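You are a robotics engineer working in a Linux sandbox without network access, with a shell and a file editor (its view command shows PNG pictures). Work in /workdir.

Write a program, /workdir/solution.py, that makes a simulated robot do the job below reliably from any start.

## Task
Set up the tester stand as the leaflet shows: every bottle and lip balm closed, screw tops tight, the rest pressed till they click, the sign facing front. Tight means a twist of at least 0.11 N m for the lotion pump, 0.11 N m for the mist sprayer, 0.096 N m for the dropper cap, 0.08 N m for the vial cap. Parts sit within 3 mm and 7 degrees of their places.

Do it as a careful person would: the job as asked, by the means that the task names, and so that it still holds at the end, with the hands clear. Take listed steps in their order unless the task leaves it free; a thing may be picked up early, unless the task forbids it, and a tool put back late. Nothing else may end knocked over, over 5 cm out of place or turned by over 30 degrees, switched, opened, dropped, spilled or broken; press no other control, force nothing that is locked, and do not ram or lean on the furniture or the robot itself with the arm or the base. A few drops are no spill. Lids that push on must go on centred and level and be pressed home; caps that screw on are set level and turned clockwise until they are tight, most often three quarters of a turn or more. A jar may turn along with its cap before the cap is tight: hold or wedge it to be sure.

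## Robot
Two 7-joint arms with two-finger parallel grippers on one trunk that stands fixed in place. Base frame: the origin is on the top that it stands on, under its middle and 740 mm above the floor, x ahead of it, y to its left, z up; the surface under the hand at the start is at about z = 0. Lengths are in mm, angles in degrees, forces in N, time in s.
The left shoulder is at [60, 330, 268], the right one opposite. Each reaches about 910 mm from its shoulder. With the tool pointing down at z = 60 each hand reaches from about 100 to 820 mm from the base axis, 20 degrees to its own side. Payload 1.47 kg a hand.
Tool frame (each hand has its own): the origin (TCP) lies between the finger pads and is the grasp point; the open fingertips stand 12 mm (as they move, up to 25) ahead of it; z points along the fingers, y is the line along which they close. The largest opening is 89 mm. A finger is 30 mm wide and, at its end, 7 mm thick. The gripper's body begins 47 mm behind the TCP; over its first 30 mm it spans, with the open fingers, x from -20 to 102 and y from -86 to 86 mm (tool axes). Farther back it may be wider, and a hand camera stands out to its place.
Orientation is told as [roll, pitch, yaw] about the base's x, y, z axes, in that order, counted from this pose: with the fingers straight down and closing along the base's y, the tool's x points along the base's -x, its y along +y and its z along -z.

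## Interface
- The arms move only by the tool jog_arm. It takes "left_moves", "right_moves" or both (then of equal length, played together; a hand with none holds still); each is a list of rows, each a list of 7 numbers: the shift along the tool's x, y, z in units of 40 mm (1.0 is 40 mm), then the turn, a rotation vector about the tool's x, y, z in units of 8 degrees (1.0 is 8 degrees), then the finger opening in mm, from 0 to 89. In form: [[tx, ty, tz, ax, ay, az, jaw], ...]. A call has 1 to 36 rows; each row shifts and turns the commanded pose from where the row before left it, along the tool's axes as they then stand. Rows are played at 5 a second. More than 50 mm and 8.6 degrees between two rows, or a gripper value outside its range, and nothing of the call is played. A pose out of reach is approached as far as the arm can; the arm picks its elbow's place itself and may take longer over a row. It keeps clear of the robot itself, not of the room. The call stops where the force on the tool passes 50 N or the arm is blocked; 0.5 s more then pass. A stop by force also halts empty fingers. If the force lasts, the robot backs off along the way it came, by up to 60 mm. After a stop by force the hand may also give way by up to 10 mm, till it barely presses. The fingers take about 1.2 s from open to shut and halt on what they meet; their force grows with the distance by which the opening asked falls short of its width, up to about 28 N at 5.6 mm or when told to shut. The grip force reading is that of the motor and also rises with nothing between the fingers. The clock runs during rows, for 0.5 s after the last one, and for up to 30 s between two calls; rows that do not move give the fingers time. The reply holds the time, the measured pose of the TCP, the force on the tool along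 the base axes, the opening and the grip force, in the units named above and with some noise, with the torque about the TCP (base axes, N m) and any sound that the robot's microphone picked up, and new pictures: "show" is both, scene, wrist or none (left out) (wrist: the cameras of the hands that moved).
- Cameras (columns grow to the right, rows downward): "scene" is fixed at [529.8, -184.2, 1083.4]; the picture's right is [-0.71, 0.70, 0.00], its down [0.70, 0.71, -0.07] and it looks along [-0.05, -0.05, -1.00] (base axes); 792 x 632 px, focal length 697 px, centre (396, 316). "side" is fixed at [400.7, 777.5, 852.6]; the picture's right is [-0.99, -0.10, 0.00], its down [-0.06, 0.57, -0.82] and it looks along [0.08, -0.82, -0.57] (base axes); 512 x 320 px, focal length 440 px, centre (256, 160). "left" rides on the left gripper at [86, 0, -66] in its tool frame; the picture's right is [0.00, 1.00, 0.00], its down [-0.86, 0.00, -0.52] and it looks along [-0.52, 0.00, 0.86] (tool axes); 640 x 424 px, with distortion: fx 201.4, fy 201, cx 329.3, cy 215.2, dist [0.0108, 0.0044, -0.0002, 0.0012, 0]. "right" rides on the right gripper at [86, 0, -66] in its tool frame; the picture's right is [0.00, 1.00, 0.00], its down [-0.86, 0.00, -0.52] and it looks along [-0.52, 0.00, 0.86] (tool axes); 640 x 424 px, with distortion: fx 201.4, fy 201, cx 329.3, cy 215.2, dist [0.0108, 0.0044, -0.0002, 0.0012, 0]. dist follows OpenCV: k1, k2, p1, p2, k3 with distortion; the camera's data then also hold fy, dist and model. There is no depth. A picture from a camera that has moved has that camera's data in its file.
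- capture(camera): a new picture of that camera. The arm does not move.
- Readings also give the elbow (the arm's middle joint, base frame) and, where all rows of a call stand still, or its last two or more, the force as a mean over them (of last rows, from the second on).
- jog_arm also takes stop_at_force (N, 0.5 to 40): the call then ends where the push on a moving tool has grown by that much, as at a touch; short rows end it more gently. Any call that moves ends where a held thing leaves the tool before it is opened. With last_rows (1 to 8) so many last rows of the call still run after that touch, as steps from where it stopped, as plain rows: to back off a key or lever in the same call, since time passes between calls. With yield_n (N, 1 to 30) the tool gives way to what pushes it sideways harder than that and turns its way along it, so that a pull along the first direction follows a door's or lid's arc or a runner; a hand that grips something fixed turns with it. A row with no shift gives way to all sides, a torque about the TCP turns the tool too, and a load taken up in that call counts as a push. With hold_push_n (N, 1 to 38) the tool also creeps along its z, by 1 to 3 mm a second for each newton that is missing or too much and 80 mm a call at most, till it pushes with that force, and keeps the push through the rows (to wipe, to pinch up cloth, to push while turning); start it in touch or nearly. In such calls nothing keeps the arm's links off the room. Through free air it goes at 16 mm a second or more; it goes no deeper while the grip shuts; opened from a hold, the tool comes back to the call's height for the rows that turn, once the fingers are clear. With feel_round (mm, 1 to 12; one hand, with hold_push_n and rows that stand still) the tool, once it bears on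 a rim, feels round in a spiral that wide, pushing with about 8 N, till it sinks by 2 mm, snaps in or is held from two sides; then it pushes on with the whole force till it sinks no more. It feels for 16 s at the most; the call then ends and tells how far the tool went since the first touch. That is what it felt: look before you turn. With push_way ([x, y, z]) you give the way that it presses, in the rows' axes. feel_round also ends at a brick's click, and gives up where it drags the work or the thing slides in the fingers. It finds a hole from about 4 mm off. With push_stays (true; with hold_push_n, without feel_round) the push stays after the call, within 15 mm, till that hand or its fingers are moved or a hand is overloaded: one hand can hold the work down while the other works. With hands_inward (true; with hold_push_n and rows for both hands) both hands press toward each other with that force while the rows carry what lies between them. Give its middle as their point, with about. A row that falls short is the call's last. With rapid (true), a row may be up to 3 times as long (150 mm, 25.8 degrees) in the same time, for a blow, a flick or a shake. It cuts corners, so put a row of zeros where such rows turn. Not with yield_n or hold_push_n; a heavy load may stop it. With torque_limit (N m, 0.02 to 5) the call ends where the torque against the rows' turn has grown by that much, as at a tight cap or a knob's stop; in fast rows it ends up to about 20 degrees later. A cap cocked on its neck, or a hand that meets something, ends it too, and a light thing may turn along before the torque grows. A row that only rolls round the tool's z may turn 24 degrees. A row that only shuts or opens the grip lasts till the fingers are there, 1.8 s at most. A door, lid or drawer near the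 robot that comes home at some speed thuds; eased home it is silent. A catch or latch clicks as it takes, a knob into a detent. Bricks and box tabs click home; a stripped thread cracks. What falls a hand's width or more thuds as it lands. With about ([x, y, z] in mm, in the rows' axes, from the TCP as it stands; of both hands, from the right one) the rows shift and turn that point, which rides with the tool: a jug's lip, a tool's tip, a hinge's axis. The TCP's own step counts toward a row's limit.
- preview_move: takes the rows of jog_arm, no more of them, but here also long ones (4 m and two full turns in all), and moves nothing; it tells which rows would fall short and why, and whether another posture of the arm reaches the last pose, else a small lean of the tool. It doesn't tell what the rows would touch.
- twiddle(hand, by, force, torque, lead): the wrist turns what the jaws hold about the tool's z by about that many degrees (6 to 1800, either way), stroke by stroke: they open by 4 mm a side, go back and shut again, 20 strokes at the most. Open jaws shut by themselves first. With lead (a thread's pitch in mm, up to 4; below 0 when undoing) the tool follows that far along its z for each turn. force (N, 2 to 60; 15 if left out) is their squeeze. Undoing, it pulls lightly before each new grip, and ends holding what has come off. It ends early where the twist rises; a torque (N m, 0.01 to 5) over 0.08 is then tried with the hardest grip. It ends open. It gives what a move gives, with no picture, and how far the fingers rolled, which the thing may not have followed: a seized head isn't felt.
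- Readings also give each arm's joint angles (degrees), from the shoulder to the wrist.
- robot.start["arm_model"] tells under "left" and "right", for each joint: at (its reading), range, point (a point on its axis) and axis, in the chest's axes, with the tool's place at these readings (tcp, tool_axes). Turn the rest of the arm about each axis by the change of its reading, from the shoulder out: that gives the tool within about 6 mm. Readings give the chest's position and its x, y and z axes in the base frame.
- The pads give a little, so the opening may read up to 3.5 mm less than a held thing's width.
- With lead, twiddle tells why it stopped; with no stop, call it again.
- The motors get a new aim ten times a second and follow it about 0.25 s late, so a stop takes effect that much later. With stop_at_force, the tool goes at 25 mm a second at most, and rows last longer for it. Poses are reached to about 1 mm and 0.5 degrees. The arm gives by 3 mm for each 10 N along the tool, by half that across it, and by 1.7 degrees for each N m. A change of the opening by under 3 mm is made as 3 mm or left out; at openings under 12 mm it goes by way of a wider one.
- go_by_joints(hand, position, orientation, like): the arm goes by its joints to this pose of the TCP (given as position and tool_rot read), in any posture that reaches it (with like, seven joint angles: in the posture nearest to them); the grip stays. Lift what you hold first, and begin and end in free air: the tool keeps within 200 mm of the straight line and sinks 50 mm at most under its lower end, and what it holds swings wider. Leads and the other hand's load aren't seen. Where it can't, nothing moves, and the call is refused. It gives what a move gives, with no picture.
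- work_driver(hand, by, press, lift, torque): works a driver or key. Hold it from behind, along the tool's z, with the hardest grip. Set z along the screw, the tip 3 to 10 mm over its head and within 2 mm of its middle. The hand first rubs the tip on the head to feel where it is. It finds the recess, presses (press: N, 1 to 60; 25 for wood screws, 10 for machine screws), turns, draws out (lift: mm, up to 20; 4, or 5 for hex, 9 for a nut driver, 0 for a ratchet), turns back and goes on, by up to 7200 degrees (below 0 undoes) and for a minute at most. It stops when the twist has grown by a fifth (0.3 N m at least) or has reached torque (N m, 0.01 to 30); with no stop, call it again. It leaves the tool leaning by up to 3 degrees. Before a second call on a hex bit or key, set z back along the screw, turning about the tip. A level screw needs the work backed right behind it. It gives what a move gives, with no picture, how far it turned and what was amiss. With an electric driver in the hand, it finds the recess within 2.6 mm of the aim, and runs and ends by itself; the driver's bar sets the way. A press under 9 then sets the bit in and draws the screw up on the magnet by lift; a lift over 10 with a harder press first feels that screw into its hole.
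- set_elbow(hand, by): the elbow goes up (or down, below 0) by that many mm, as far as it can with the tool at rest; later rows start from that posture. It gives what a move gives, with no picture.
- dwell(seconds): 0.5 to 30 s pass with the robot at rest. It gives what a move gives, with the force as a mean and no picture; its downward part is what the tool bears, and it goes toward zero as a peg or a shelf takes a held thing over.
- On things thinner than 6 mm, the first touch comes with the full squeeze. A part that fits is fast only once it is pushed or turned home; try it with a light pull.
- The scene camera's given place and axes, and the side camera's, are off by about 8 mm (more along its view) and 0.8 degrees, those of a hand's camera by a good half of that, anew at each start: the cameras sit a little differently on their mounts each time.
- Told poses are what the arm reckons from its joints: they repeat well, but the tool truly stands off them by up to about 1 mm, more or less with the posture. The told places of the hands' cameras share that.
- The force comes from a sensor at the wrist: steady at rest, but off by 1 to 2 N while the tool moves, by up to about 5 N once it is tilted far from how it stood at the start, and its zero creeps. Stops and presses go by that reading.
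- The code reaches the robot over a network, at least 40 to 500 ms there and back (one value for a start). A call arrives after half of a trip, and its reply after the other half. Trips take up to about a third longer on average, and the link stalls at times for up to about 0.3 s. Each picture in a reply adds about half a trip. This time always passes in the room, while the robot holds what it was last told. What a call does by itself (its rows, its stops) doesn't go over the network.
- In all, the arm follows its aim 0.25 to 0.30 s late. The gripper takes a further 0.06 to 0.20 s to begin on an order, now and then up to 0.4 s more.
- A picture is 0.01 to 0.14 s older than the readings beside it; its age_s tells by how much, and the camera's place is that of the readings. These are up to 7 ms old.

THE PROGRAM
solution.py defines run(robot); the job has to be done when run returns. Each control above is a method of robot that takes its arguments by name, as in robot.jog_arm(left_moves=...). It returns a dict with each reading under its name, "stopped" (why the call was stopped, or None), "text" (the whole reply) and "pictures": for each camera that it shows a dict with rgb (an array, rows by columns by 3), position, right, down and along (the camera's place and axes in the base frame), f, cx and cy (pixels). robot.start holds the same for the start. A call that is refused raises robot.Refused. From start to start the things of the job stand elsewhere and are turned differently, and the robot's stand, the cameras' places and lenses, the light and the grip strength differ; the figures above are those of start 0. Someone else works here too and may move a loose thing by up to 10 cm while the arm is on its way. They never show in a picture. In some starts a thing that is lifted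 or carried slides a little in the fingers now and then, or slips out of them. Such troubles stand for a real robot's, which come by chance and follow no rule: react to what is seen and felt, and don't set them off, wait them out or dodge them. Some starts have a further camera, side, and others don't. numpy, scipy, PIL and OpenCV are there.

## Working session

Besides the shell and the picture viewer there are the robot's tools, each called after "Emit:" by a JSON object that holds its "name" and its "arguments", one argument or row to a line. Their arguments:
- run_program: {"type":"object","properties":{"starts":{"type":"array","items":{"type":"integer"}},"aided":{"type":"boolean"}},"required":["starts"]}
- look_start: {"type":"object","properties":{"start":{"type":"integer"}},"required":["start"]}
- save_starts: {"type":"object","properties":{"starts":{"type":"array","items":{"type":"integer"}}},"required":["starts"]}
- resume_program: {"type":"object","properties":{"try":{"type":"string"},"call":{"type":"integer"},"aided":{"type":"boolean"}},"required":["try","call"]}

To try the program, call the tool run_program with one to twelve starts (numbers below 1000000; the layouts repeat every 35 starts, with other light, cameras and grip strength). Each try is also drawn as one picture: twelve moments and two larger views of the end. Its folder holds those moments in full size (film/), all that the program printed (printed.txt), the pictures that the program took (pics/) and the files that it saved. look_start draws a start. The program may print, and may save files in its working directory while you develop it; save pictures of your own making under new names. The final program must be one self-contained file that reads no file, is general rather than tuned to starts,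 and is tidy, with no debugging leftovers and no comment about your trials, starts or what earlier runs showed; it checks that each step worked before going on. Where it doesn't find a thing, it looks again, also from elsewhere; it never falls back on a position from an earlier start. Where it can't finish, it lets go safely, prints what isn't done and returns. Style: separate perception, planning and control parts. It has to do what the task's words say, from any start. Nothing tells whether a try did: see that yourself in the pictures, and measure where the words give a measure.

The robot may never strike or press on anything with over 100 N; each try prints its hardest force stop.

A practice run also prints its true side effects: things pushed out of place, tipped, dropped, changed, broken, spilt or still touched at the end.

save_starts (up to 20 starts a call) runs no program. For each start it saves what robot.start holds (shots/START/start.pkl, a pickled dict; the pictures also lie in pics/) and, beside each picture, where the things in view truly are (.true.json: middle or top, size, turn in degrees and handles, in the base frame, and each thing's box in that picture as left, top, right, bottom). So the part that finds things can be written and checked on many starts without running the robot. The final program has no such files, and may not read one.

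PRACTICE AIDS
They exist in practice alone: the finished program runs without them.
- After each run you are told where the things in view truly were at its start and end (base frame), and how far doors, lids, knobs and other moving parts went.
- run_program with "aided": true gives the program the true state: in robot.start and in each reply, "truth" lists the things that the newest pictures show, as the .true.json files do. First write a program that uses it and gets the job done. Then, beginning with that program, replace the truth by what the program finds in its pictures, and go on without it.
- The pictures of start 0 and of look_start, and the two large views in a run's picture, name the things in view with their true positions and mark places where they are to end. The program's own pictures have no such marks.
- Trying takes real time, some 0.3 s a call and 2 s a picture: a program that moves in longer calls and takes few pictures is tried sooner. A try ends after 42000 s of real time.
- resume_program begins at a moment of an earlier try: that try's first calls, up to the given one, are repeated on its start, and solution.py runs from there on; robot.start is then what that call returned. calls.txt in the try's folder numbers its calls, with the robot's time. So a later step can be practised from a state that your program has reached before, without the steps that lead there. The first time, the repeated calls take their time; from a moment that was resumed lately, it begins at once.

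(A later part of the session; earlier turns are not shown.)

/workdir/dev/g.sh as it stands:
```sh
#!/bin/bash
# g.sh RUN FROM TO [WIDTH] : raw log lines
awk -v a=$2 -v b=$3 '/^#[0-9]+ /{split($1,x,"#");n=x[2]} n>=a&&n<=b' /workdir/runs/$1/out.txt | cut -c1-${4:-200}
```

View /workdir/runs/035_start31/film.png

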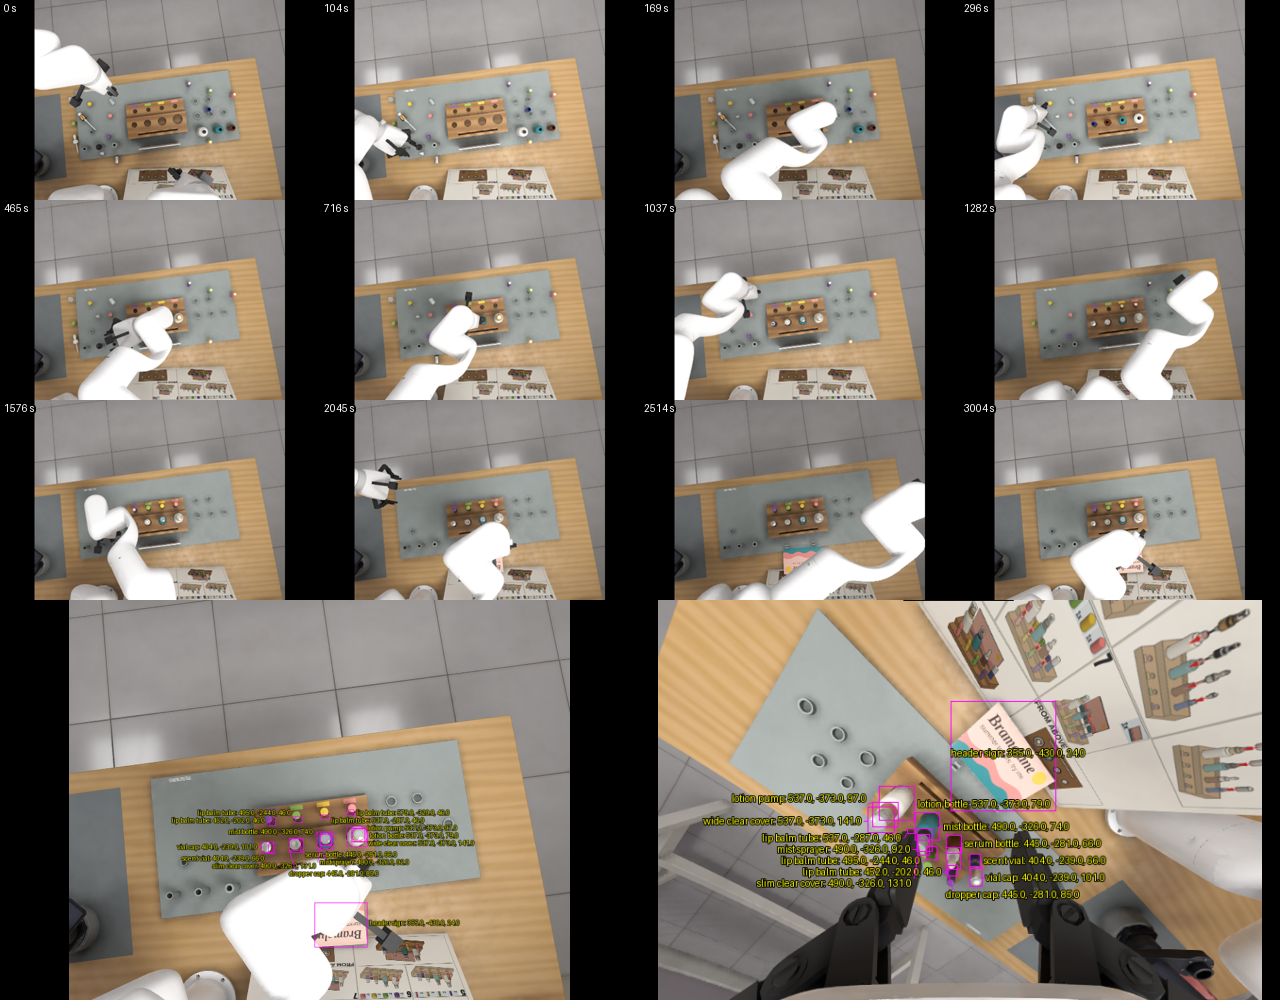

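```bash
cd /workdir/dev; cat src/h_skills.py
```

```text
from g_scout import *
# ======================================================================================================================
# CONTROL: taking, setting, screwing and pressing
# ======================================================================================================================


class Skills:
    """What a hand does with one part. Each skill checks its own result and raises Trouble where that is amiss."""

    NEAR = 28.0                                  # the height above a grip from which the last look is taken
    LEAD, TURNING_PUSH, HARDEST_PRESS = 3.0, 17.0, 42.0

    def __init__(self, rig, scout):
        self.rig, self.scout = rig, scout
        self.turned = {}                         # how far each top has been screwed since it was set on

    @property
    def world(self):
        return self.rig.world

    def sight(self, views, name):
        """Corrects a loose part's pose from new views, and makes sure that it has not been moved or rolled away.

        The last view counts most, since the arm's own errors are there the most like those at the grip.
        """
        world, kind, screens = self.world, KINDS[name], world_screens(self.world, name)
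        before, spread = world.parts[name], spread_of(kind, world.parts[name])
        fit = fit_around(views, kind, before, screens, spread, 2 if kind.length else 5)
        last = fit_part(views[-1:], kind, fit.pose, screens, np.minimum(spread / 2, 0.6), reaches=(2.0, 1.3))
        print("SIGHT", name, f"{fit.share:.2f} {last.share:.2f} n{last.count} d{fit.doubt:.2f}", carry(last.pose, UP * kind.middle) - world.middle(name))  # DEBUG
        if last.count > 15 and last.near < 0.73:
            last = reconsidered(views[-1:], world, kind, last, screens, 0.17)
            print("AGAIN", f"{last.share:.2f}", carry(last.pose, UP * kind.middle) - world.middle(name), round(angle_between(last.pose[:3, 2], before[:3, 2])))  # DEBUG
        pose = same_way_round(kind, last.pose, before)
        if last.count > 15 and last.share < 0.35 or angle_between(pose[:3, 2], before[:3, 2]) > 30:
            raise Trouble(f"the {name} is no longer as it was")
        world.parts[name] = pose

    def grip_pose(self, name, transfer):
        """Where the tool has to be to take a part as planned, now that its pose is known better."""
        kind, pose = KINDS[name], self.world.parts[name]
        low = tool_for(transfer.pick.low, transfer.hold, pose, keep_heading=kind.length > 0)
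        return shifted(low, UP * max(floor_at(self.world, kind, pose) - pad_bottom(low, transfer.span), 0))

    def reach_round(self, hand, low, name):
        """Lowers the open fingers on both sides of a part."""
        for height in (12.0, 0.0):
            short = hand.feel_down(shifted(low, UP * height), pace=3.0, force=4.0)
            if short + height > 2.5 and hand.stopped or short > 4:
                hand.arm.in_vain.append(low)
                raise Trouble(f"the fingers did not get down to the {name} ({hand.stopped or 'the arm fell short'})")

    def pick(self, hand, name, transfer):
        rig, world, kind, stroke = self.rig, self.world, KINDS[name], transfer.pick
        rig.approach(hand, stroke)
        views = [rig.view(hand.side)]
        self.sight(views, name)
        hand.glide(shifted(self.grip_pose(name, transfer), UP * self.NEAR))
        views.append(rig.view(hand.side))
        self.sight(views, name)
        low = self.grip_pose(name, transfer)
        free = rig.room(hand, handled=name).fits(shifted(low, UP * 0.5), stroke.opening)
        if not free and apart(low, stroke.low)[0] > 2.5:
            raise Trouble(f"there is no room for the fingers at the {name}")
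        self.reach_round(hand, low, name)
        hand.set_jaw(0)
        felt = min(set(COVERS) - world.seated, key=lambda cover: abs(KINDS[cover].width - hand.width), default=name)
        if name in COVERS and felt != name and transfer.span == kind.width and hand.grips(KINDS[felt].width):
            world.swap(*COVERS)
            hand.set_jaw(stroke.opening)
            raise Trouble(f"the {name} turns out to be the {felt}")
        if not (hand.grips(transfer.span) or is_askew(transfer.hold) and hand.width > kind.width - 4):
            width = hand.width
            hand.set_jaw(stroke.opening)
            hand.arm.in_vain.append(low)
            raise Trouble(f"the fingers closed to {width:.0f} mm where the {name} should be")
        source = world.parts.pop(name)
        hand.held, hand.hold = kind, between_jaws(kind, np.linalg.inv(hand.pose) @ source)
        hand.span, hand.downward = transfer.span, None
        hand.rise()
        spread = TAKEN_LYING_SPREAD if is_lying(source) else TAKEN_STANDING_SPREAD
        self.measure_hold(hand, [rig.view(hand.side)], spread)

    def check_grip(self, hand):
        """Makes sure that the part is still between the fingers as it was; if it is gone, it is sought below them."""
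        kind, below = hand.held, hand.pose[:3, 3]
        if hand.grips(hand.span):
            return
        if hand.width > 2 and hand.grips(hand.width):
            hand.span = hand.width
            if is_askew(hand.hold):
                return
            raise Trouble(f"the {kind.name} has slid out of its grip")
        hand.held, below[2] = None, self.world.ground(below) + kind.width / 2
        self.world.parts[kind.name] = along(below - [kind.middle, 0, 0], direction(0.0))
        self.world.mark_lost(kind.name)
        raise Trouble(f"the {kind.name} slipped out of the fingers")

    def measure_hold(self, hand, views, spread=CARRIED_SPREAD):
        """Looks how a part is held. It slides downwards if at all; when just taken, it may be off along its axis."""
        self.check_grip(hand)
        if is_askew(hand.hold):
            return
        down, axis, before = unit(-UP @ hand.pose[:3, :3] * [1, 0, 1]), hand.hold[:3, 2], hand.downward
        ways = [down, axis, -axis] if before is None else [down, unit(down + before), before]
        fit = fit_hold([view.in_tool_frame() for view in views], hand.held, hand.hold, spread, ways)
        print("HOLD", f"{fit.near:.2f} n{fit.count} d{fit.doubt:.2f}", carry(fit.pose, UP * hand.held.middle) - carry(hand.hold, UP * hand.held.middle), f"{angle_between(fit.pose[:3, 2], hand.hold[:3, 2]):.1f}")  # DEBUG
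        hand.hold, hand.downward = fit.pose, down

    def check_way_up(self, hand, views):
        """Makes sure that a cap or a clear cover, which is now upright, has its closed end at the top."""
        kind, views = hand.held, [view.in_tool_frame() for view in views]
        print("WAYUP", closedness(views, kind, hand.hold, Screens(), True) if kind.clear else kind.is_cap and hollowness(views, kind, flipped(kind, hand.hold), Screens()))  # DEBUG
        if kind.name not in self.world.felt and wrong_way_round(views, kind, hand.hold, Screens(), True):
            self.upside_down(hand)

    def upside_down(self, hand):
        hand.hold = hand.hold @ make_pose(turn(1, 180.0), UP * hand.held.height)
        raise Trouble(f"the {hand.held.name} is held upside down")

    def bring(self, hand, stroke):
        """Carries the held part to the top of a stroke, and looks whether it has slid on the way."""
        self.rig.approach(hand, stroke)
        self.measure_hold(hand, [self.rig.view(hand.side)])

    def let_go(self, hand, opening):
        """Opens the fingers on a part that rests on something, and withdraws."""
        self.world.parts[hand.held.name] = hand.pose @ hand.hold
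        hand.held = None
        hand.set_jaw(opening)
        hand.rise()

    def lay_down(self, hand, stroke, pose):
        """Leaves the held part loose, at about that pose."""
        kind = hand.held
        self.bring(hand, stroke)
        low, room = tool_for(stroke.low, hand.hold, pose, keep_heading=kind.length > 0), self.rig.room(hand)
        if is_askew(hand.hold) or not (room.fits(shifted(low, UP * 2.5), stroke.opening)
                                       and can_reach(hand.arm, room, hand.joints, low)):
            low = stroke.low
        hand.move(shifted(low, UP * 8), pace=5.0, stop_at_force=4.0)
        if not hand.stopped:
            spare = pad_bottom(low, hand.span) - floor_at(self.world, kind, pose)
            hand.feel_down(shifted(low, -UP * np.clip(spare, 3, 15)))
        self.let_go(hand, stroke.opening)

    def setting_pose(self, hand, stroke):
        """Where the tool has to be to set the held part in place, as it is now held."""
        kind, target, room = hand.held, resting_place(self.world, hand.held.name), self.rig.room(hand)
        low = tool_for(stroke.low, hand.hold, target, keep_heading=kind.length > 0)
        distance, angle = apart(low, stroke.low)
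        free = room.fits(shifted(low, UP * 2.5), stroke.opening) and can_reach(hand.arm, room, hand.joints, low)
        if pad_bottom(low, kind.width) < target[2, 3] + kind.reach - 3 or not free and max(distance, angle) > 3:
            raise Trouble(f"the {kind.name} has shifted too far in the fingers")
        return low

    def aim(self, hand, stroke):
        """Looks past the held part at its place. Returns the tool pose that sets it there."""
        rig, world, kind = self.rig, self.world, hand.held
        low, depth = self.setting_pose(hand, stroke), entry_depth(kind)
        rim = carry(resting_place(world, kind.name), ring(kind.width / 2, depth, 12))

        def screens_at(pose):
            return (hand_screens(pose, hand.width) + part_screens(kind, pose @ hand.hold) + world_screens(world, kind.on))

        views = []
        for pose in plan_peeks(hand.arm, rig.room(hand), hand.joints, shifted(low, UP * (depth + 8)), hand.opening,
                               hand.load, rim, screens_at):
            hand.glide(pose)
            views.append(rig.view(hand.side))
        self.measure_hold(hand, views)
        self.check_way_up(hand, views)
        if not kind.on:
            self.measure_stand(views)
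        elif not self.measure_seated(views, kind.on):
            raise Trouble(f"the {kind.on} is not seen in its place")
        return self.setting_pose(hand, stroke)

    def measure_stand(self, views):
        stand, share = fit_stand(views, self.world.stand, world_screens(self.world))
        print("STAND", f"{share:.2f}", stand[:3, 3] - self.world.stand[:3, 3])  # DEBUG
        if share < 0.3:
            raise Trouble("the stand is not where it was")
        self.world.stand = stand

    def measure_seated(self, views, name):
        """Corrects the pose of a part in the stand. Tells whether the views show it there."""
        fit = fit_seated(views, self.world, name)
        print("SEATED", name, f"{fit.share:.2f} n{fit.count} d{fit.doubt:.2f}", fit.pose[:3, 3] - self.world.parts[name][:3, 3], carry(np.linalg.inv(self.world.stand), fit.pose[:3, 3]))  # DEBUG
        if fit.share > 0.3 and fit.count > 15:
            self.world.parts[name] = fit.pose
        return self.world.parts[name] is fit.pose

    def confirm_seated(self, hand, name):
        """Makes sure that a part is in its place: by a look from where the hand is, or else from the front."""
        if not (self.measure_seated([self.rig.view(hand.side)], name)
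                or self.measure_seated(self.scout.look_at_seated(hand, name), name)):
            self.world.mark_lost(name)
            raise Trouble(f"the {name} is not seen in its place")

    def lower(self, hand, low):
        """Lowers the held part towards the tool pose low till it meets something. Returns how far above low that is."""
        kind = hand.held
        force, pace = (3.0, 0.7) if kind.on else (6.0, 1.1)
        for height, speed in ((engagement(kind) + 3, 2.5 * pace), (-6.0, pace)):
            if hand.height > low[2, 3] + height + 1.5:
                hand.feel_down(shifted(low, UP * height), speed, force)
                self.check_grip(hand)
                if hand.stopped:
                    print("INSERT", kind.name, f"gap {hand.height - low[2, 3]:.1f} foot {(hand.pose @ hand.hold)[2, 3]:.1f}", hand.pose[:2, 3] - low[:2, 3])  # DEBUG
                    return hand.height - low[2, 3]
        raise Trouble(f"the {kind.name} found nothing to rest on")

    def insert(self, hand, stroke, low):
        """Lowers the held part till it rests in its place. Where it meets a rim, it tries again a little to the side.

        A screw top is not lifted for that, since it would take its bottle along if it has caught the thread. A roomy
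        cap or cover that does not begin to go down is upside down.
        """
        kind = hand.held
        slack = max(0.45 * engagement(kind), 2.5)
        hand.glide(shifted(low, UP * (entry_depth(kind) + 7)))
        gap = self.lower(hand, low)
        if (kind.clear or kind.is_cap and kind.twist) and gap > entry_depth(kind) - 2.5:
            self.world.felt.add(kind.name)
            self.upside_down(hand)
        for offset in np.vstack([np.zeros(3), ring(1.0, 0, 6)[[3, 0, 2, 5, 4, 1]], ring(1.9, 0, 10), ring(2.8, 0, 12)]):
            if gap < slack:
                return
            if not offset.any():
                self.measure_hold(hand, [self.rig.view(hand.side)])
                before, low = low, self.setting_pose(hand, stroke)
                gap = (hand.pose @ hand.hold)[2, 3] - (low @ hand.hold)[2, 3]
                if gap < slack or max(apart(before, low)) < 1:
                    continue
            if kind.twist and gap < engagement(kind) + 4:
                gap, slack = gap - hand.feel_round(3.5), 7.5
                break
            aim = shifted(low, turn(2, azimuth(low[:3, 1]) + 90) @ offset)
            hand.glide(shifted(hand.pose, UP * 3), pace=3.0)
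            hand.glide(shifted(aim, UP * (gap + 3)), pace=2.0)
            gap = self.lower(hand, aim)
        if gap >= slack:
            raise Trouble(f"the {kind.name} does not go into its place")

    def tip_in(self, hand, low):
        """Puts the sign into its slot, which is barely longer: one corner first, which is drawn against the slot's end.

        Where a corner meets the stand's top, the sign pivots in the fingers; it is then tried again a little to the side.
        """
        kind, home, depth = hand.held, low @ hand.hold, entry_depth(hand.held)
        first = np.array([-kind.length / 2, 0, 0])

        def tipped(angle, *shift):
            return home @ make_pose(turn(1, -angle), first + shift) @ upright(-first) @ np.linalg.inv(hand.hold)

        for across in (0.0, -1.5, 1.5, -3.0, 3.0):
            corner = first
            hand.glide(tipped(4, 7, across, depth + 6))
            hand.feel_down(tipped(4, 7, across, depth - 7), pace=1.0, force=4.0)
            if not hand.stopped:
                corner = -first
                hand.glide(tipped(4, -3, across, depth - 7), pace=1.5)
                hand.move(tipped(0, -3, across, depth - 11), pace=1.2, stop_at_force=5.0)
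            print("TIP", across, corner[0], hand.stopped, carry(np.linalg.inv(home) @ hand.pose @ hand.hold, [first, -first]).round(1).tolist())  # DEBUG
            if not hand.stopped and self.lower(hand, tipped(0, -1, 0, 0)) < 5:
                return
            self.check_grip(hand)
            sunk = np.clip(depth - carry(np.linalg.inv(home) @ hand.pose @ hand.hold, corner)[2], 0, 6)
            hand.hold = nudged(kind, hand.hold, np.array([0, 0, 0, 0, -np.degrees(sunk / corner[0]), 0]))
            hand.glide(shifted(hand.pose, UP * (depth + 4)))
        raise Trouble(f"the {kind.name} does not go into its place")

    def set_in_place(self, hand, stroke):
        world, kind, name = self.world, hand.held, hand.held.name
        self.bring(hand, stroke)
        low = self.aim(hand, stroke)
        clicks = hand.clicks
        if kind.length:
            self.tip_in(hand, low)
            self.slide_off(hand)
        else:
            self.insert(hand, stroke, low)
        self.let_go(hand, stroke.opening)
        world.parts[name], self.turned[name] = resting_place(world, name), 0.0
        world.seated.add(name)
        if hand.clicks > clicks and not kind.twist or name in HOLES:
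            self.mark_closed(name)
        self.confirm_seated(hand, name)

    def slide_off(self, hand):
        """Lets the sign rock to rest between the barely opened fingers, which then slide off it upwards."""
        hand.play([], KINDS["sign"].width + 3.3, rest=8)
        hand.move(shifted(hand.pose, UP * 32), pace=3.0)

    def straighten(self, hand, name):
        """Sets the sign upright if it leans in its slot."""
        for _ in range(3):
            print("LEAN", round(sign_lean(self.world), 1))  # DEBUG
            if sign_lean(self.world) < 3:
                return self.mark_closed(name)
            stroke = plan_straightening(hand.arm, self.rig.room(hand, [name]), hand.joints)
            self.rig.approach(hand, stroke)
            self.reach_round(hand, stroke.low, name)
            hand.set_jaw(0)
            self.slide_off(hand)
            hand.rise()
            self.confirm_seated(hand, name)
        raise Trouble(f"the {name} leans in its slot")

    def mark_closed(self, name):
        self.world.parts[name] = shifted(self.world.parts[name], -UP * KINDS[name].travel)
        self.world.closed.add(name)

    def come_over(self, hand, name, stroke):
        """Brings the empty hand over a part in the stand. Returns the stroke's low pose, corrected by a look."""
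        before = self.world.parts[name][:3, 3]
        self.rig.approach(hand, stroke)
        hand.glide(shifted(stroke.low, UP * self.NEAR))
        self.measure_seated([self.rig.view(hand.side)], name)
        return shifted(stroke.low, (self.world.parts[name][:3, 3] - before) * [1, 1, 0])

    def screw(self, hand, name):
        """Turns a top till the twist is well over what it needs, pushing down so that its bottle stays put.

        A top that binds before it has gone a turn is cocked; it is turned back to find its thread.
        """
        kind, world, turned, binds = KINDS[name], self.world, self.turned, 0
        stroke, arc = plan_turning(hand.arm, self.rig.room(hand, handled=name), kind, world.parts[name], hand.joints)
        low, limit = self.come_over(hand, name, stroke), turned[name] + 1300

        def grip_at(angle):
            return low @ upright(UP * np.clip(self.LEAD * turned[name] / 360, 0, kind.travel), angle)

        self.reach_round(hand, grip_at(0.0), name)
        while turned[name] < limit and binds < 4:
            tare = hand.force
            hand.set_jaw(0)
            if not hand.grips(kind.width):
                if hand.width < kind.width - 3:
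                    world.mark_lost(name)
                raise Trouble(f"the fingers do not find the {name}")
            push = self.TURNING_PUSH + 5 * (turned[name] > 850)
            for share in (0.6, 1.0):
                hand.bear_down(share * push, tare)
            angle = hand.roll(arc, self.LEAD, pace=6.0, torque_limit=1.5 * kind.twist)
            stopped = bool(hand.stopped)
            hand.ease_off()
            turned[name] += angle
            print("SCREW", name, round(turned[name]), f"sunk {low[2, 3] - hand.height:.1f}", stopped)  # DEBUG
            tight = stopped and turned[name] > 360
            if stopped and not tight:
                binds, angle = binds + 1, angle + hand.roll(-angle - 10, self.LEAD, torque_limit=3 * kind.twist)
                turned[name] = max(turned[name] - arc, 0.0)
            hand.set_jaw(stroke.opening)
            if tight:
                hand.rise()
                return self.mark_closed(name)
            if angle > 100:
                hand.glide(grip_at(angle / 2))
            hand.glide(grip_at(0.0))
        raise Trouble(f"the {name} does not get tight")

    def press(self, hand, name):
        """Presses a top with the shut fingertips, harder and harder, till it clicks."""
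        kind, world = KINDS[name], self.world
        stroke = plan_pressing(hand.arm, self.rig.room(hand, [name]), kind, world.parts[name], hand.joints)
        low = self.come_over(hand, name, stroke)
        hand.glide(shifted(low, UP * 6), rest=2)
        tare, clicks = hand.force, hand.clicks
        first = hand.feel_down(shifted(low, -UP * 8)) - 8
        if not hand.stopped or first < -2.5:
            world.mark_lost(name)
            raise Trouble(f"the fingertips do not find the {name}")
        for force in np.arange(10.0, self.HARDEST_PRESS + 1, 8.0):
            if hand.clicks == clicks:
                hand.bear_down(force, tare)
        hand.ease_off()
        hand.move(shifted(low, UP * (first + 1)))  # DEBUG
        last = hand.feel_down(shifted(low, -UP * 10)) - 10  # DEBUG
        print("PRESS", name, f"first {first:.1f} last {last:.1f} top {hand.height - fingertip(0):.1f}", hand.clicks - clicks)  # DEBUG
        hand.rise()
        if hand.clicks == clicks:
            raise Trouble(f"the {name} does not click")
        self.mark_closed(name)
```

```bash
cd /workdir/dev; cat src/f_control.py src/g_scout.py
```

```text
from e_planning import *
# ======================================================================================================================
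# CONTROL: one hand
# ======================================================================================================================


class Hand:
    """Commands for one arm and its gripper, their latest readings, and what the fingers hold."""

    ROW_SHIFT, ROW_TURN, MOST_ROWS = 40.0, 8.0, 36
    GIVE = np.array([0.25, 0.25, 0.62])          # mm by which the arm gives for each newton
    SPLAY = 0.35                                 # mm that a pushing tool strays outward for each mm that it gives

    def __init__(self, robot, side):
        self.robot, self.side, self.arm = robot, side, Arm(side)
        self.reading = {**robot.start, "stopped": None}
        self.jaw = min(self.width, WIDEST)
        self.lens = np.zeros(len(LENS_SPREAD))
        self.held, self.hold = None, None        # a part's kind, and its pose in the tool frame
        self.span = 0.0                          # its width between the fingers
        self.downward = None                     # the way down in the tool frame when that pose was last measured
        self.strain = np.zeros(3)                # how far the commanded pose has been pushed past the true one
        self.rise_to = None                      # the height of free air, while the hand is down among things
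        self.clicks = 0

    def read(self, name):
        return np.array(self.reading[f"{self.side}_{name}"], float)

    @property
    def pose(self):
        axes = Rotation.from_euler("xyz", self.read("tool_rot"), degrees=True).as_matrix() @ tool_axes(180.0, 0.0)
        return make_pose(axes, self.read("position"))

    @property
    def height(self):
        return self.read("position")[2]

    @property
    def joints(self):
        return self.read("joint angles")

    @property
    def force(self):
        return self.read("contact_force")

    @property
    def width(self):
        return float(self.read("grip_width"))

    @property
    def opening(self):
        return round(self.width)

    @property
    def stopped(self):
        return self.reading["stopped"]

    @property
    def load(self):
        return carry(self.hold, self.held.skin(8)) if self.held else NO_LOAD

    def grips(self, span):
        return -min(3.6, 0.6 * span) < self.width - span < 1.1 and "left the tool" not in (self.stopped or "")

    def play(self, poses, jaw=None, rest=0, **options):
        """Jogs through the poses, one row each, and then rests for some rows."""
        self.jaw = self.jaw if jaw is None else float(np.clip(jaw, 0, WIDEST))
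        rows, last = [], self.pose
        for pose in poses:
            step = np.linalg.inv(last) @ pose
            swing = Rotation.from_matrix(step[:3, :3]).as_rotvec(degrees=True)
            rows.append([*(step[:3, 3] / self.ROW_SHIFT).tolist(), *(swing / self.ROW_TURN).tolist(), self.jaw])
            last = pose
        rows += [[0.0] * 6 + [self.jaw]] * rest
        self.reading = self.robot.jog_arm(**{f"{self.side}_moves": rows}, **options)
        heard = self.reading["text"].partition("heard:")[2].partition("\n")[0]
        self.clicks += "snap" in heard or "click" in heard
        if self.stopped:
            self.strain = np.zeros(3)

    def move(self, pose, jaw=None, pace=30.0, rest=0, **options):
        """Goes straight to a pose, at most pace mm a row."""
        distance, angle = apart(self.pose, pose)
        count = min(int(max(distance / pace, angle / self.ROW_TURN)) + 1, self.MOST_ROWS - rest)
        self.play(between(self.pose, pose, count), jaw, rest, **options)

    def glide(self, pose, **options):
        """Goes straight to a pose through what should be free air."""
        self.move(pose, **options)
        if self.stopped or apart(self.pose, pose)[0] > 4:
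            raise Trouble(f"the {self.side} hand did not get where it was sent ({self.stopped or 'it fell short'})")

    def feel_down(self, pose, pace=0.7, force=3.0):
        """Creeps straight down to a pose till it touches something. Returns by how much it stayed above the pose."""
        drop = self.height - pose[2, 3]
        count = int(np.clip(drop / pace, 1, self.MOST_ROWS))
        self.play(shifted(pose, UP * np.linspace(drop, 0, count + 1)[1:, None]), stop_at_force=force)
        return self.height - pose[2, 3]

    def feel_round(self, radius):
        """Slides what it holds about on the rim that it bears on, till that sinks in or is held from two sides.

        Returns how far it sank.
        """
        before = self.height
        self.play([], rest=3, hold_push_n=7.0, feel_round=radius, push_way=(-UP @ self.pose[:3, :3]).tolist())
        return before - self.height

    def roll(self, by, lead=0.0, pace=8.0, **options):
        """Turns the tool about its own axis, following a thread with that lead. Returns how far it turned."""
        start, angles = self.pose, steps(0, by, max(pace, abs(by) / self.MOST_ROWS + 0.01))[1:]
        self.play(start @ upright(UP * lead * angles[:, None] / 360, angles), **options)
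        return by / 2 + wrap(azimuth(start[:3, :3].T @ self.pose[:3, 0]) - by / 2)

    def bear_down(self, force, tare):
        """Corrects the push, so that it is straight down and of that force; tare is the force read with no push."""
        shift = (self.force - tare - UP * force) * self.GIVE
        shift += self.SPLAY * shift[2] * unit((self.pose[:3, 3] - self.arm.shoulder) * [1, 1, 0])
        self.strain = self.strain + shift
        self.move(shifted(self.pose, shift), pace=3.0, rest=3)

    def ease_off(self):
        if self.strain.any():
            strain, self.strain = self.strain, np.zeros(3)
            self.move(shifted(self.pose, -strain), pace=10.0, rest=1)

    def set_jaw(self, opening):
        if abs(opening - self.jaw) >= 3:
            self.play([], opening, rest=1)

    def rise(self):
        """Goes straight up into free air."""
        self.ease_off()
        if self.rise_to is not None and self.rise_to > self.height + 2:
            self.move(shifted(self.pose, UP * (self.rise_to - self.height)))
        self.rise_to = None

    def swing(self, joints, span=50.0):
        """Swings the joints evenly to a posture; in shorter legs, if the robot refuses one. Tells if it got there."""
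        for posture in legs(self.arm, self.joints, joints, span):
            pose = self.arm.tool(posture)
            angles = roll_pitch_yaw(pose[:3, :3] @ tool_axes(180.0, 0.0).T)
            try:
                self.reading = self.robot.go_by_joints(hand=self.side, position=pose[:3, 3].tolist(),
                                                       orientation=angles.tolist(), like=posture.tolist())
            except self.robot.Refused:
                if span > 20:
                    return self.swing(joints, span / 1.8)
                self.arm.refused.append(posture)
                return False
            if self.stopped:
                raise Trouble(f"the {self.side} arm was stopped on its way ({self.stopped})")
        return True


# ======================================================================================================================
# CONTROL: both arms in free air
# ======================================================================================================================


class Rig:
    """The two hands and the world that they move in. One hand works while the other is parked."""

    PARKING = {"left": ((560, -380, 250), (600, -300, 300)), "right": ((-40, 130, 300), (-120, 100, 320))}

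    def __init__(self, robot):
        self.robot, self.world = robot, None
        self.hands = self.left, self.right = Hand(robot, "left"), Hand(robot, "right")
        self.parked = set()

    def other(self, hand):
        return self.left if hand is self.right else self.right

    def room(self, hand, without=(), extra=(), **more):
        other = self.other(hand)
        return Room(self.world, [*self.world.others(*without), *extra], other.arm.balls(other.joints), **more)

    def as_view(self, camera, picture):
        """A picture that was taken just now, with the parts of the robot that hide things in it."""
        screens = Screens()
        for hand in self.hands:
            screens += arm_screens(hand.arm, hand.joints, with_hand=hand.side != camera)
            if hand.held:
                screens += part_screens(hand.held, hand.pose @ hand.hold, -1.0)
        for hand in self.hands:
            if hand.side == camera:
                return View(picture, hand.lens, screens + hand_screens(hand.pose, hand.width), hand.pose, hand.width)
        return View(picture, np.zeros(len(LENS_SPREAD)), screens)

    def view(self, camera):
        return self.as_view(camera, self.robot.capture(camera=camera)["pictures"][camera])

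    def travel(self, hand, joints, room=None):
        """Swings an arm to a posture, around all that is in the way."""
        hand.rise()
        self.parked.discard(hand.side)
        room = room or self.room(hand)
        for least in (0, 45, 45, 0):
            rise = way_up(hand.arm, room, hand.joints, hand.opening, hand.load, least)
            if rise:
                hand.move(shifted(hand.pose, UP * rise))
            way = route(hand.arm, room, hand.joints, joints, hand.opening, hand.load)
            if way and all(map(hand.swing, way)):
                return
        raise Trouble(f"the {hand.side} arm finds no free way")

    def approach(self, hand, stroke):
        """Brings a hand to the top of a stroke."""
        if not hand.held:
            hand.rise()
            hand.set_jaw(stroke.opening)
        self.travel(hand, stroke.joints)
        hand.rise_to = stroke.high[2, 3]

    def park(self, hand):
        if hand.side not in self.parked:
            hand.rise()
            room = self.room(hand)
            joints = plan_rest(hand.arm, room, hand.joints, carry(self.world.stand, self.PARKING[hand.side]))
            if joints is None:
                raise Trouble(f"there is no room to park the {hand.side} arm")
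            self.travel(hand, joints, room)
            self.parked.add(hand.side)
from f_control import *
# ======================================================================================================================
# CONTROL: looking for things
# ======================================================================================================================


class Scout:
    """Moves the hands' cameras about to keep the world up to date."""

    ROUNDS = ({"left": ((210, -50), (330, -60), (350, 110)),
               "right": ((-320, -20), (-170, -20), (-20, -40), (120, 0), (240, 60))},
              {"left": ((420, 10), (290, 150), (270, -130)),
               "right": ((-390, 90), (-250, -130), (-230, 110), (-60, -140), (90, -140), (170, 130))})
    OVER_PARTS, OVER_LEAFLET, LOOKING_JAW = 120.0, 280.0, 56.0

    def __init__(self, rig):
        self.rig, self.looks = rig, dict.fromkeys(KINDS, 0)

    @property
    def world(self):
        return self.rig.world

    def look_at(self, hand, points, sights, distance, room, screens=Screens()):
        """Views of the points from about these directions; those that cannot be had are left out."""
        views = []
        hand.rise()
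        hand.set_jaw(max(hand.jaw, self.LOOKING_JAW))
        for sight in sights:
            joints = plan_view(hand.arm, room, hand.joints, hand.opening, points, sight, distance, screens)
            try:
                if joints is not None:
                    self.rig.travel(hand, joints, room)
                    views.append(self.rig.view(hand.side))
            except Trouble as trouble:
                print(f"A view is left out: {trouble}.")
        return views

    def look_down(self, hand, spots):
        """Views from well above spots on the bench."""
        room = self.rig.room(hand, blanket=self.OVER_LEAFLET if self.world.leaflet is None else self.OVER_PARTS)
        return [view for spot in spots for view in self.look_at(hand, spot[None], [-UP], 250.0, room)]

    def look_round(self, spots):
        """Views of the whole bench."""
        views = []
        for hand in self.rig.hands:
            if hand is self.rig.right or self.world.parts:
                self.rig.park(self.rig.other(hand))
            views += self.look_down(hand, carry(self.world.stand, [(x, y, MAT_TOP) for x, y in spots[hand.side]]))
        return views

    def first_glance(self):
        """Finds the stand roughly in the first pictures, or else in new ones from higher up."""
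        rig = self.rig
        views = [rig.as_view(camera, picture) for camera, picture in rig.robot.start["pictures"].items()]
        for _ in range(3):
            stand = spot_stand(views)
            if stand is not None:
                return World(stand, find_leaflet(views, stand))
            for hand in rig.hands:
                hand.glide(shifted(hand.pose, UP * 50))
            views = [rig.view(camera) for camera in ("scene", "left", "right")]
        raise Trouble("the stand is not to be seen")

    def survey(self):
        """Finds the stand, the leaflet and the parts, and calibrates the hands' cameras on the stand's edges."""
        rig, views = self.rig, []
        world, lenses = self.first_glance(), [hand.lens for hand in rig.hands]
        rig.world = world
        for spots in self.ROUNDS:
            views += self.look_round(spots)
            world.stand, share = fit_stand_afresh(views, world.stand, world_screens(world), lenses)
            print("CALIBRATE", f"{share:.2f}", world.stand[:3, 3], *[lens.round(2).tolist() for lens in lenses])  # DEBUG
            leaflet = find_leaflet(views, world.stand)
            world.leaflet = world.leaflet if leaflet is None else leaflet
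            self.find(views, [name for name in KINDS if name not in world.parts])
            print("SURVEY", world.missing, {n: carry(np.linalg.inv(world.stand), world.middle(n)).round().tolist() + [round(azimuth(p[:3, 2])) * int(is_lying(p)), round(angle_between(p[:3, 2], UP))] for n, p in world.parts.items()})  # DEBUG
            if share > 0.5 and leaflet is not None and not world.missing:
                break
        if share < 0.4 or world.leaflet is None:
            raise Trouble("the stand and the leaflet cannot be measured")
        room = rig.room(rig.right, blanket=self.OVER_PARTS if world.missing else Room.NOTHING)
        for across, heading, elevation in ((60, 150, -50), (60, 60, -70), (-60, 10, -50), (-40, -90, -60)):
            point = carry(world.stand, [(across, 0, HIGH_TOP)])
            views += self.look_at(rig.right, point, [world.stand[:3, :3] @ direction(heading, elevation)], 150.0, room)
        world.stand, share = fit_stand(views, world.stand, world_screens(world), (3, 3, 0.3, 0.5), (3, 2, 1.5, 1.5), lenses)
        print("CALIBRATE", f"{share:.2f}", world.stand[:3, 3], *[lens.round(2).tolist() for lens in lenses])  # DEBUG

    def find(self, views, wanted, centre=None, radius=np.inf):
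        """Updates the world from the views, searching them afresh for the wanted parts."""
        world = self.world
        if not views:
            return
        if "sign" in wanted:
            pose = sign_pose(views, world)
            world.missing = world.missing - {"sign"} if pose is not None else world.missing | {"sign"}
            world.parts.update({} if pose is None else {"sign": pose})
        take_stock(views, world, [name for name in wanted if name != "sign"], centre, radius)

    def look_closely(self, hand, name):
        """Views of a loose part from two sides, of a lying one towards its ends; of a short one from a third side.

        Each time that a part is looked at anew, the sides are turned on a little.
        """
        world, kind = self.world, KINDS[name]
        pose, middle = world.parts[name], world.middle(name)
        across = pose[:3, 2] if is_lying(pose) else np.cross(UP, middle - hand.arm.shoulder)
        first = azimuth(pose[:3, 1] if kind.length else across) + (0, 25, -25)[self.looks[name] % 3]
        sides = (0, 90, 180) if kind.short else (0, 180)
        self.looks[name] += 1
        distance = 150.0 if kind.short or is_lying(pose) else 200.0
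        return self.look_at(hand, carry(pose, kind.skin(12)), direction(first + np.array(sides), -55.0), distance,
                            self.rig.room(hand), world_screens(world, name))

    def look_at_seated(self, hand, name):
        """Views of a part in the stand from two sides."""
        world = self.world
        sights = direction(azimuth(world.stand[:3, 1]) + np.array([-30, 50]), -50.0)
        return self.look_at(hand, carry(world.parts[name], KINDS[name].skin(12)), sights, 160.0, self.rig.room(hand),
                            world_screens(world, name))

    def search(self, names):
        """Looks for missing parts: first around where they were, then all over the bench."""
        world, hand = self.world, self.rig.right
        for name in names:
            if name in world.missing and name in world.parts:
                centre = world.middle(name) * [1, 1, 0]
                self.rig.park(self.rig.left)
                self.find(self.look_down(hand, centre + ring(70, MAT_TOP, 3)), [name], centre, 160)
        for spots in self.ROUNDS:
            if world.missing & set(names):
                self.find(self.look_round(spots), list(world.missing))

    def locate(self, hand, name):
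        """Makes sure where a loose part is and how it lies. If it is seen nowhere else, it is sought where it was.

        There single views count too, since a part that rocks or rolls is in a different place in each.
        """
        world = self.world
        known, was = world.parts.get(name), world.middle(name) if name in world.parts else np.full(3, np.inf)
        for looks_left in range(3, -1, -1):
            if looks_left:
                self.search([name])
            elif name in world.missing and known is not None:
                world.parts[name] = known
            if name not in world.parts or looks_left and name in world.missing:
                continue
            self.rig.park(self.rig.other(hand))
            before, views = world.middle(name), self.look_closely(hand, name)
            self.find(views, [name], before, 60)
            for view in views[::-1]:
                if name in world.missing and np.linalg.norm(before - was) < 30:
                    self.find([view], [name], before, 20)
            print("LOCATE", name, self.world.missing, carry(np.linalg.inv(self.world.stand), self.world.middle(name)), self.world.middle(name) - before, f"h{azimuth(self.world.parts[name][:3, 2]):.0f} t{angle_between(self.world.parts[name][:3, 2], UP):.0f}")  # DEBUG
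            if name not in world.missing and np.linalg.norm(world.middle(name) - before) < 30:
                return
        raise Trouble(f"the {name} is not to be found")
```

```bash
cd /workdir/dev; ./g.sh 035_start31 1034 1049 420; echo; grep -h "^TIP" ../runs/03[2-5]_start*/out.txt | sed 's/stopped in row \([0-9]*\).*got/STOP\1/' | sort | awk '{print}' | head -70
```

```text
#1034 1647s R jog3  p[416.6,-314.5,170.2] r[0,0,135] F[-0.2,-0.4,0.3] M[0.080,-0.010,-0.010] w4.0 g26 
#1035 pic right
HOLD 1.00 n130 d0.43 [-0.1 -0.  -0.5] 0.2
WAYUP False
STAND 0.84 [0.7 0.7 0.2]
#1036 1649s R jog2  p[444.8,-339.0,171.7] r[0,-4,135] F[-0.4,-0.1,0.4] M[0.020,-0.050,-0.030] w4.0 g25 
#1037 1652s R jog13 {'stop_at_force': 4.0} p[443.7,-338.8,156.5] r[1,-4,134] F[0.3,0.2,0.6] M[0.060,-0.070,0.030] w4.0 g26 
#1038 1654s R jog7  p[449.5,-345.6,157.7] r[0,-4,135] F[-1.8,2.4,1.3] M[0.200,0.100,0.030] w4.0 g26 
#1039 1657s R jog10 {'stop_at_force': 5.0} p[444.7,-339.3,147.5] r[0,-0,135] F[-1.5,0.8,0.1] M[0.210,0.100,0.000] w4.0 g26 STOP10 touch
TIP 0.0 85.0 stopped in row 10 (right hand): the force on the tool changed by as much as was asked; the commanded pose now lies on the row's line, as far along as the tool got [[-86.6, -0.7, 3.9], [83.4, -0.3, 4.4]]
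#1040 1658s R jog1  p[445.7,-339.5,167.1] r[0,1,135] F[0.1,-0.3,0.5] M[0.060,0.030,0.000] w4.0 g26 
#1041 1659s R jog1  p[444.1,-337.0,170.7] r[0,0,135] F[-0.2,0.1,0.1] M[0.000,0.010,-0.010] w4.0 g26 
#1042 1662s R jog12 {'stop_at_force': 4.0} p[443.7,-338.2,157.2] r[0,0,135] F[-0.3,-0.4,0.5] M[0.030,0.020,0.020] w4.0 g26 
#1043 1664s R jog7  p[448.3,-341.5,157.8] r[1,-2,135] F[-7.6,5.9,3.4] M[0.510,0.600,-0.040] w4.0 g25 
Trouble: the right hand did not get where it was sent (it fell short).
#1044 1665s R jog4  p[448.3,-342.8,276.4] r[0,0,135] F[-0.3,-0.3,0.0] M[0.040,0.000,-0.020] w4.0 g25 
#1045 1667s R go_by_j dq0 q[-64,-39,45,136,28,75,12]  p[399.6,-380.7,248.9] r[0,0,135] F[0.0,-0.4,0.4] M[0.080,0.050,0.010] w4.0 g26 
#1046 pic right
HOLD 0.85 n72 d0.92 [-0.   0.2 -0.2] 0.1
#1047 1673s R jog25 {'stop_at_force': 4.0} p[400.8,-379.3,127.1] r[1,4,135] F[0.1,-0.3,1.4] M[0.000,-0.010,-0.020] w4.0 g26 STOP25 touch
#1048 1674s R jog1  p[400.9,-379.3,127.1] r[1,4,135] F[-0.1,0.0,0.9] M[0.020,0.010,-0.020] w22.1 g0 
#1049 1676s R jog5  p[399.8,-379.4,250.1] r[1,4,135] F[-0.2,-0.1,0.8] M[0.010,0.010,-0.020] w22.1 g0 
STEP sign

TIP -1.5 -85.0 STOP10 [[-79.9, -1.1, 16.8], [89.9, -1.3, 26.3]]
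TIP 0.0 -85.0 STOP10 [[-79.2, -1.9, 17.0], [90.5, -1.8, 27.3]]
TIP 0.0 85.0 None [[-85.5, -0.1, 3.8], [84.5, 0.1, 5.3]]
TIP 0.0 85.0 None [[-85.6, -0.5, 4.0], [84.4, -0.1, 5.2]]
TIP 0.0 85.0 None [[-85.7, -0.3, 3.5], [84.3, 0.8, 4.8]]
TIP 0.0 85.0 None [[-85.7, -0.3, 4.0], [84.3, -0.1, 5.4]]
TIP 0.0 85.0 None [[-85.7, -0.5, 3.5], [84.3, 0.2, 5.4]]
TIP 0.0 85.0 None [[-85.9, -0.0, 3.5], [84.1, -0.1, 5.3]]
TIP 0.0 85.0 None [[-86.0, -0.2, 3.1], [84.0, 0.1, 4.2]]
TIP 0.0 85.0 None [[-86.1, -0.4, 3.6], [83.9, 0.1, 5.5]]
TIP 0.0 85.0 None [[-86.1, -0.5, 3.2], [83.9, -0.3, 4.7]]
TIP 0.0 85.0 None [[-86.2, -0.0, 3.6], [83.8, 0.1, 5.6]]
TIP 0.0 85.0 None [[-86.2, -0.9, 3.1], [83.8, -0.5, 4.6]]
TIP 0.0 85.0 None [[-86.3, 0.0, 4.8], [83.7, 0.2, 5.7]]
TIP 0.0 85.0 None [[-86.4, -0.7, 3.7], [83.6, -0.3, 5.2]]
TIP 0.0 85.0 None [[-86.4, 0.3, 3.9], [83.6, 0.6, 5.0]]
TIP 0.0 85.0 None [[-86.7, -0.6, 3.6], [83.3, -0.1, 4.8]]
TIP 0.0 85.0 None [[-86.8, -0.6, 3.9], [83.2, 0.1, 5.1]]
TIP 0.0 85.0 None [[-86.9, 0.3, 3.8], [83.1, 0.3, 4.8]]
TIP 0.0 85.0 None [[-87.0, -0.3, 4.8], [83.0, -0.3, 5.8]]
TIP 0.0 85.0 STOP10 [[-85.5, 0.7, 3.1], [84.5, 0.5, 4.3]]
TIP 0.0 85.0 STOP10 [[-85.8, -0.2, 3.8], [84.1, -0.0, 7.2]]
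TIP 0.0 85.0 STOP10 [[-85.8, -0.3, 3.5], [84.2, 0.7, 4.7]]
TIP 0.0 85.0 STOP10 [[-86.6, -0.7, 3.9], [83.4, -0.3, 4.4]]
TIP 0.0 85.0 STOP9 [[-86.2, -0.5, 4.4], [83.8, -0.5, 8.0]]
TIP 1.5 85.0 None [[-86.0, 1.6, 4.1], [84.0, 1.6, 5.6]]
```

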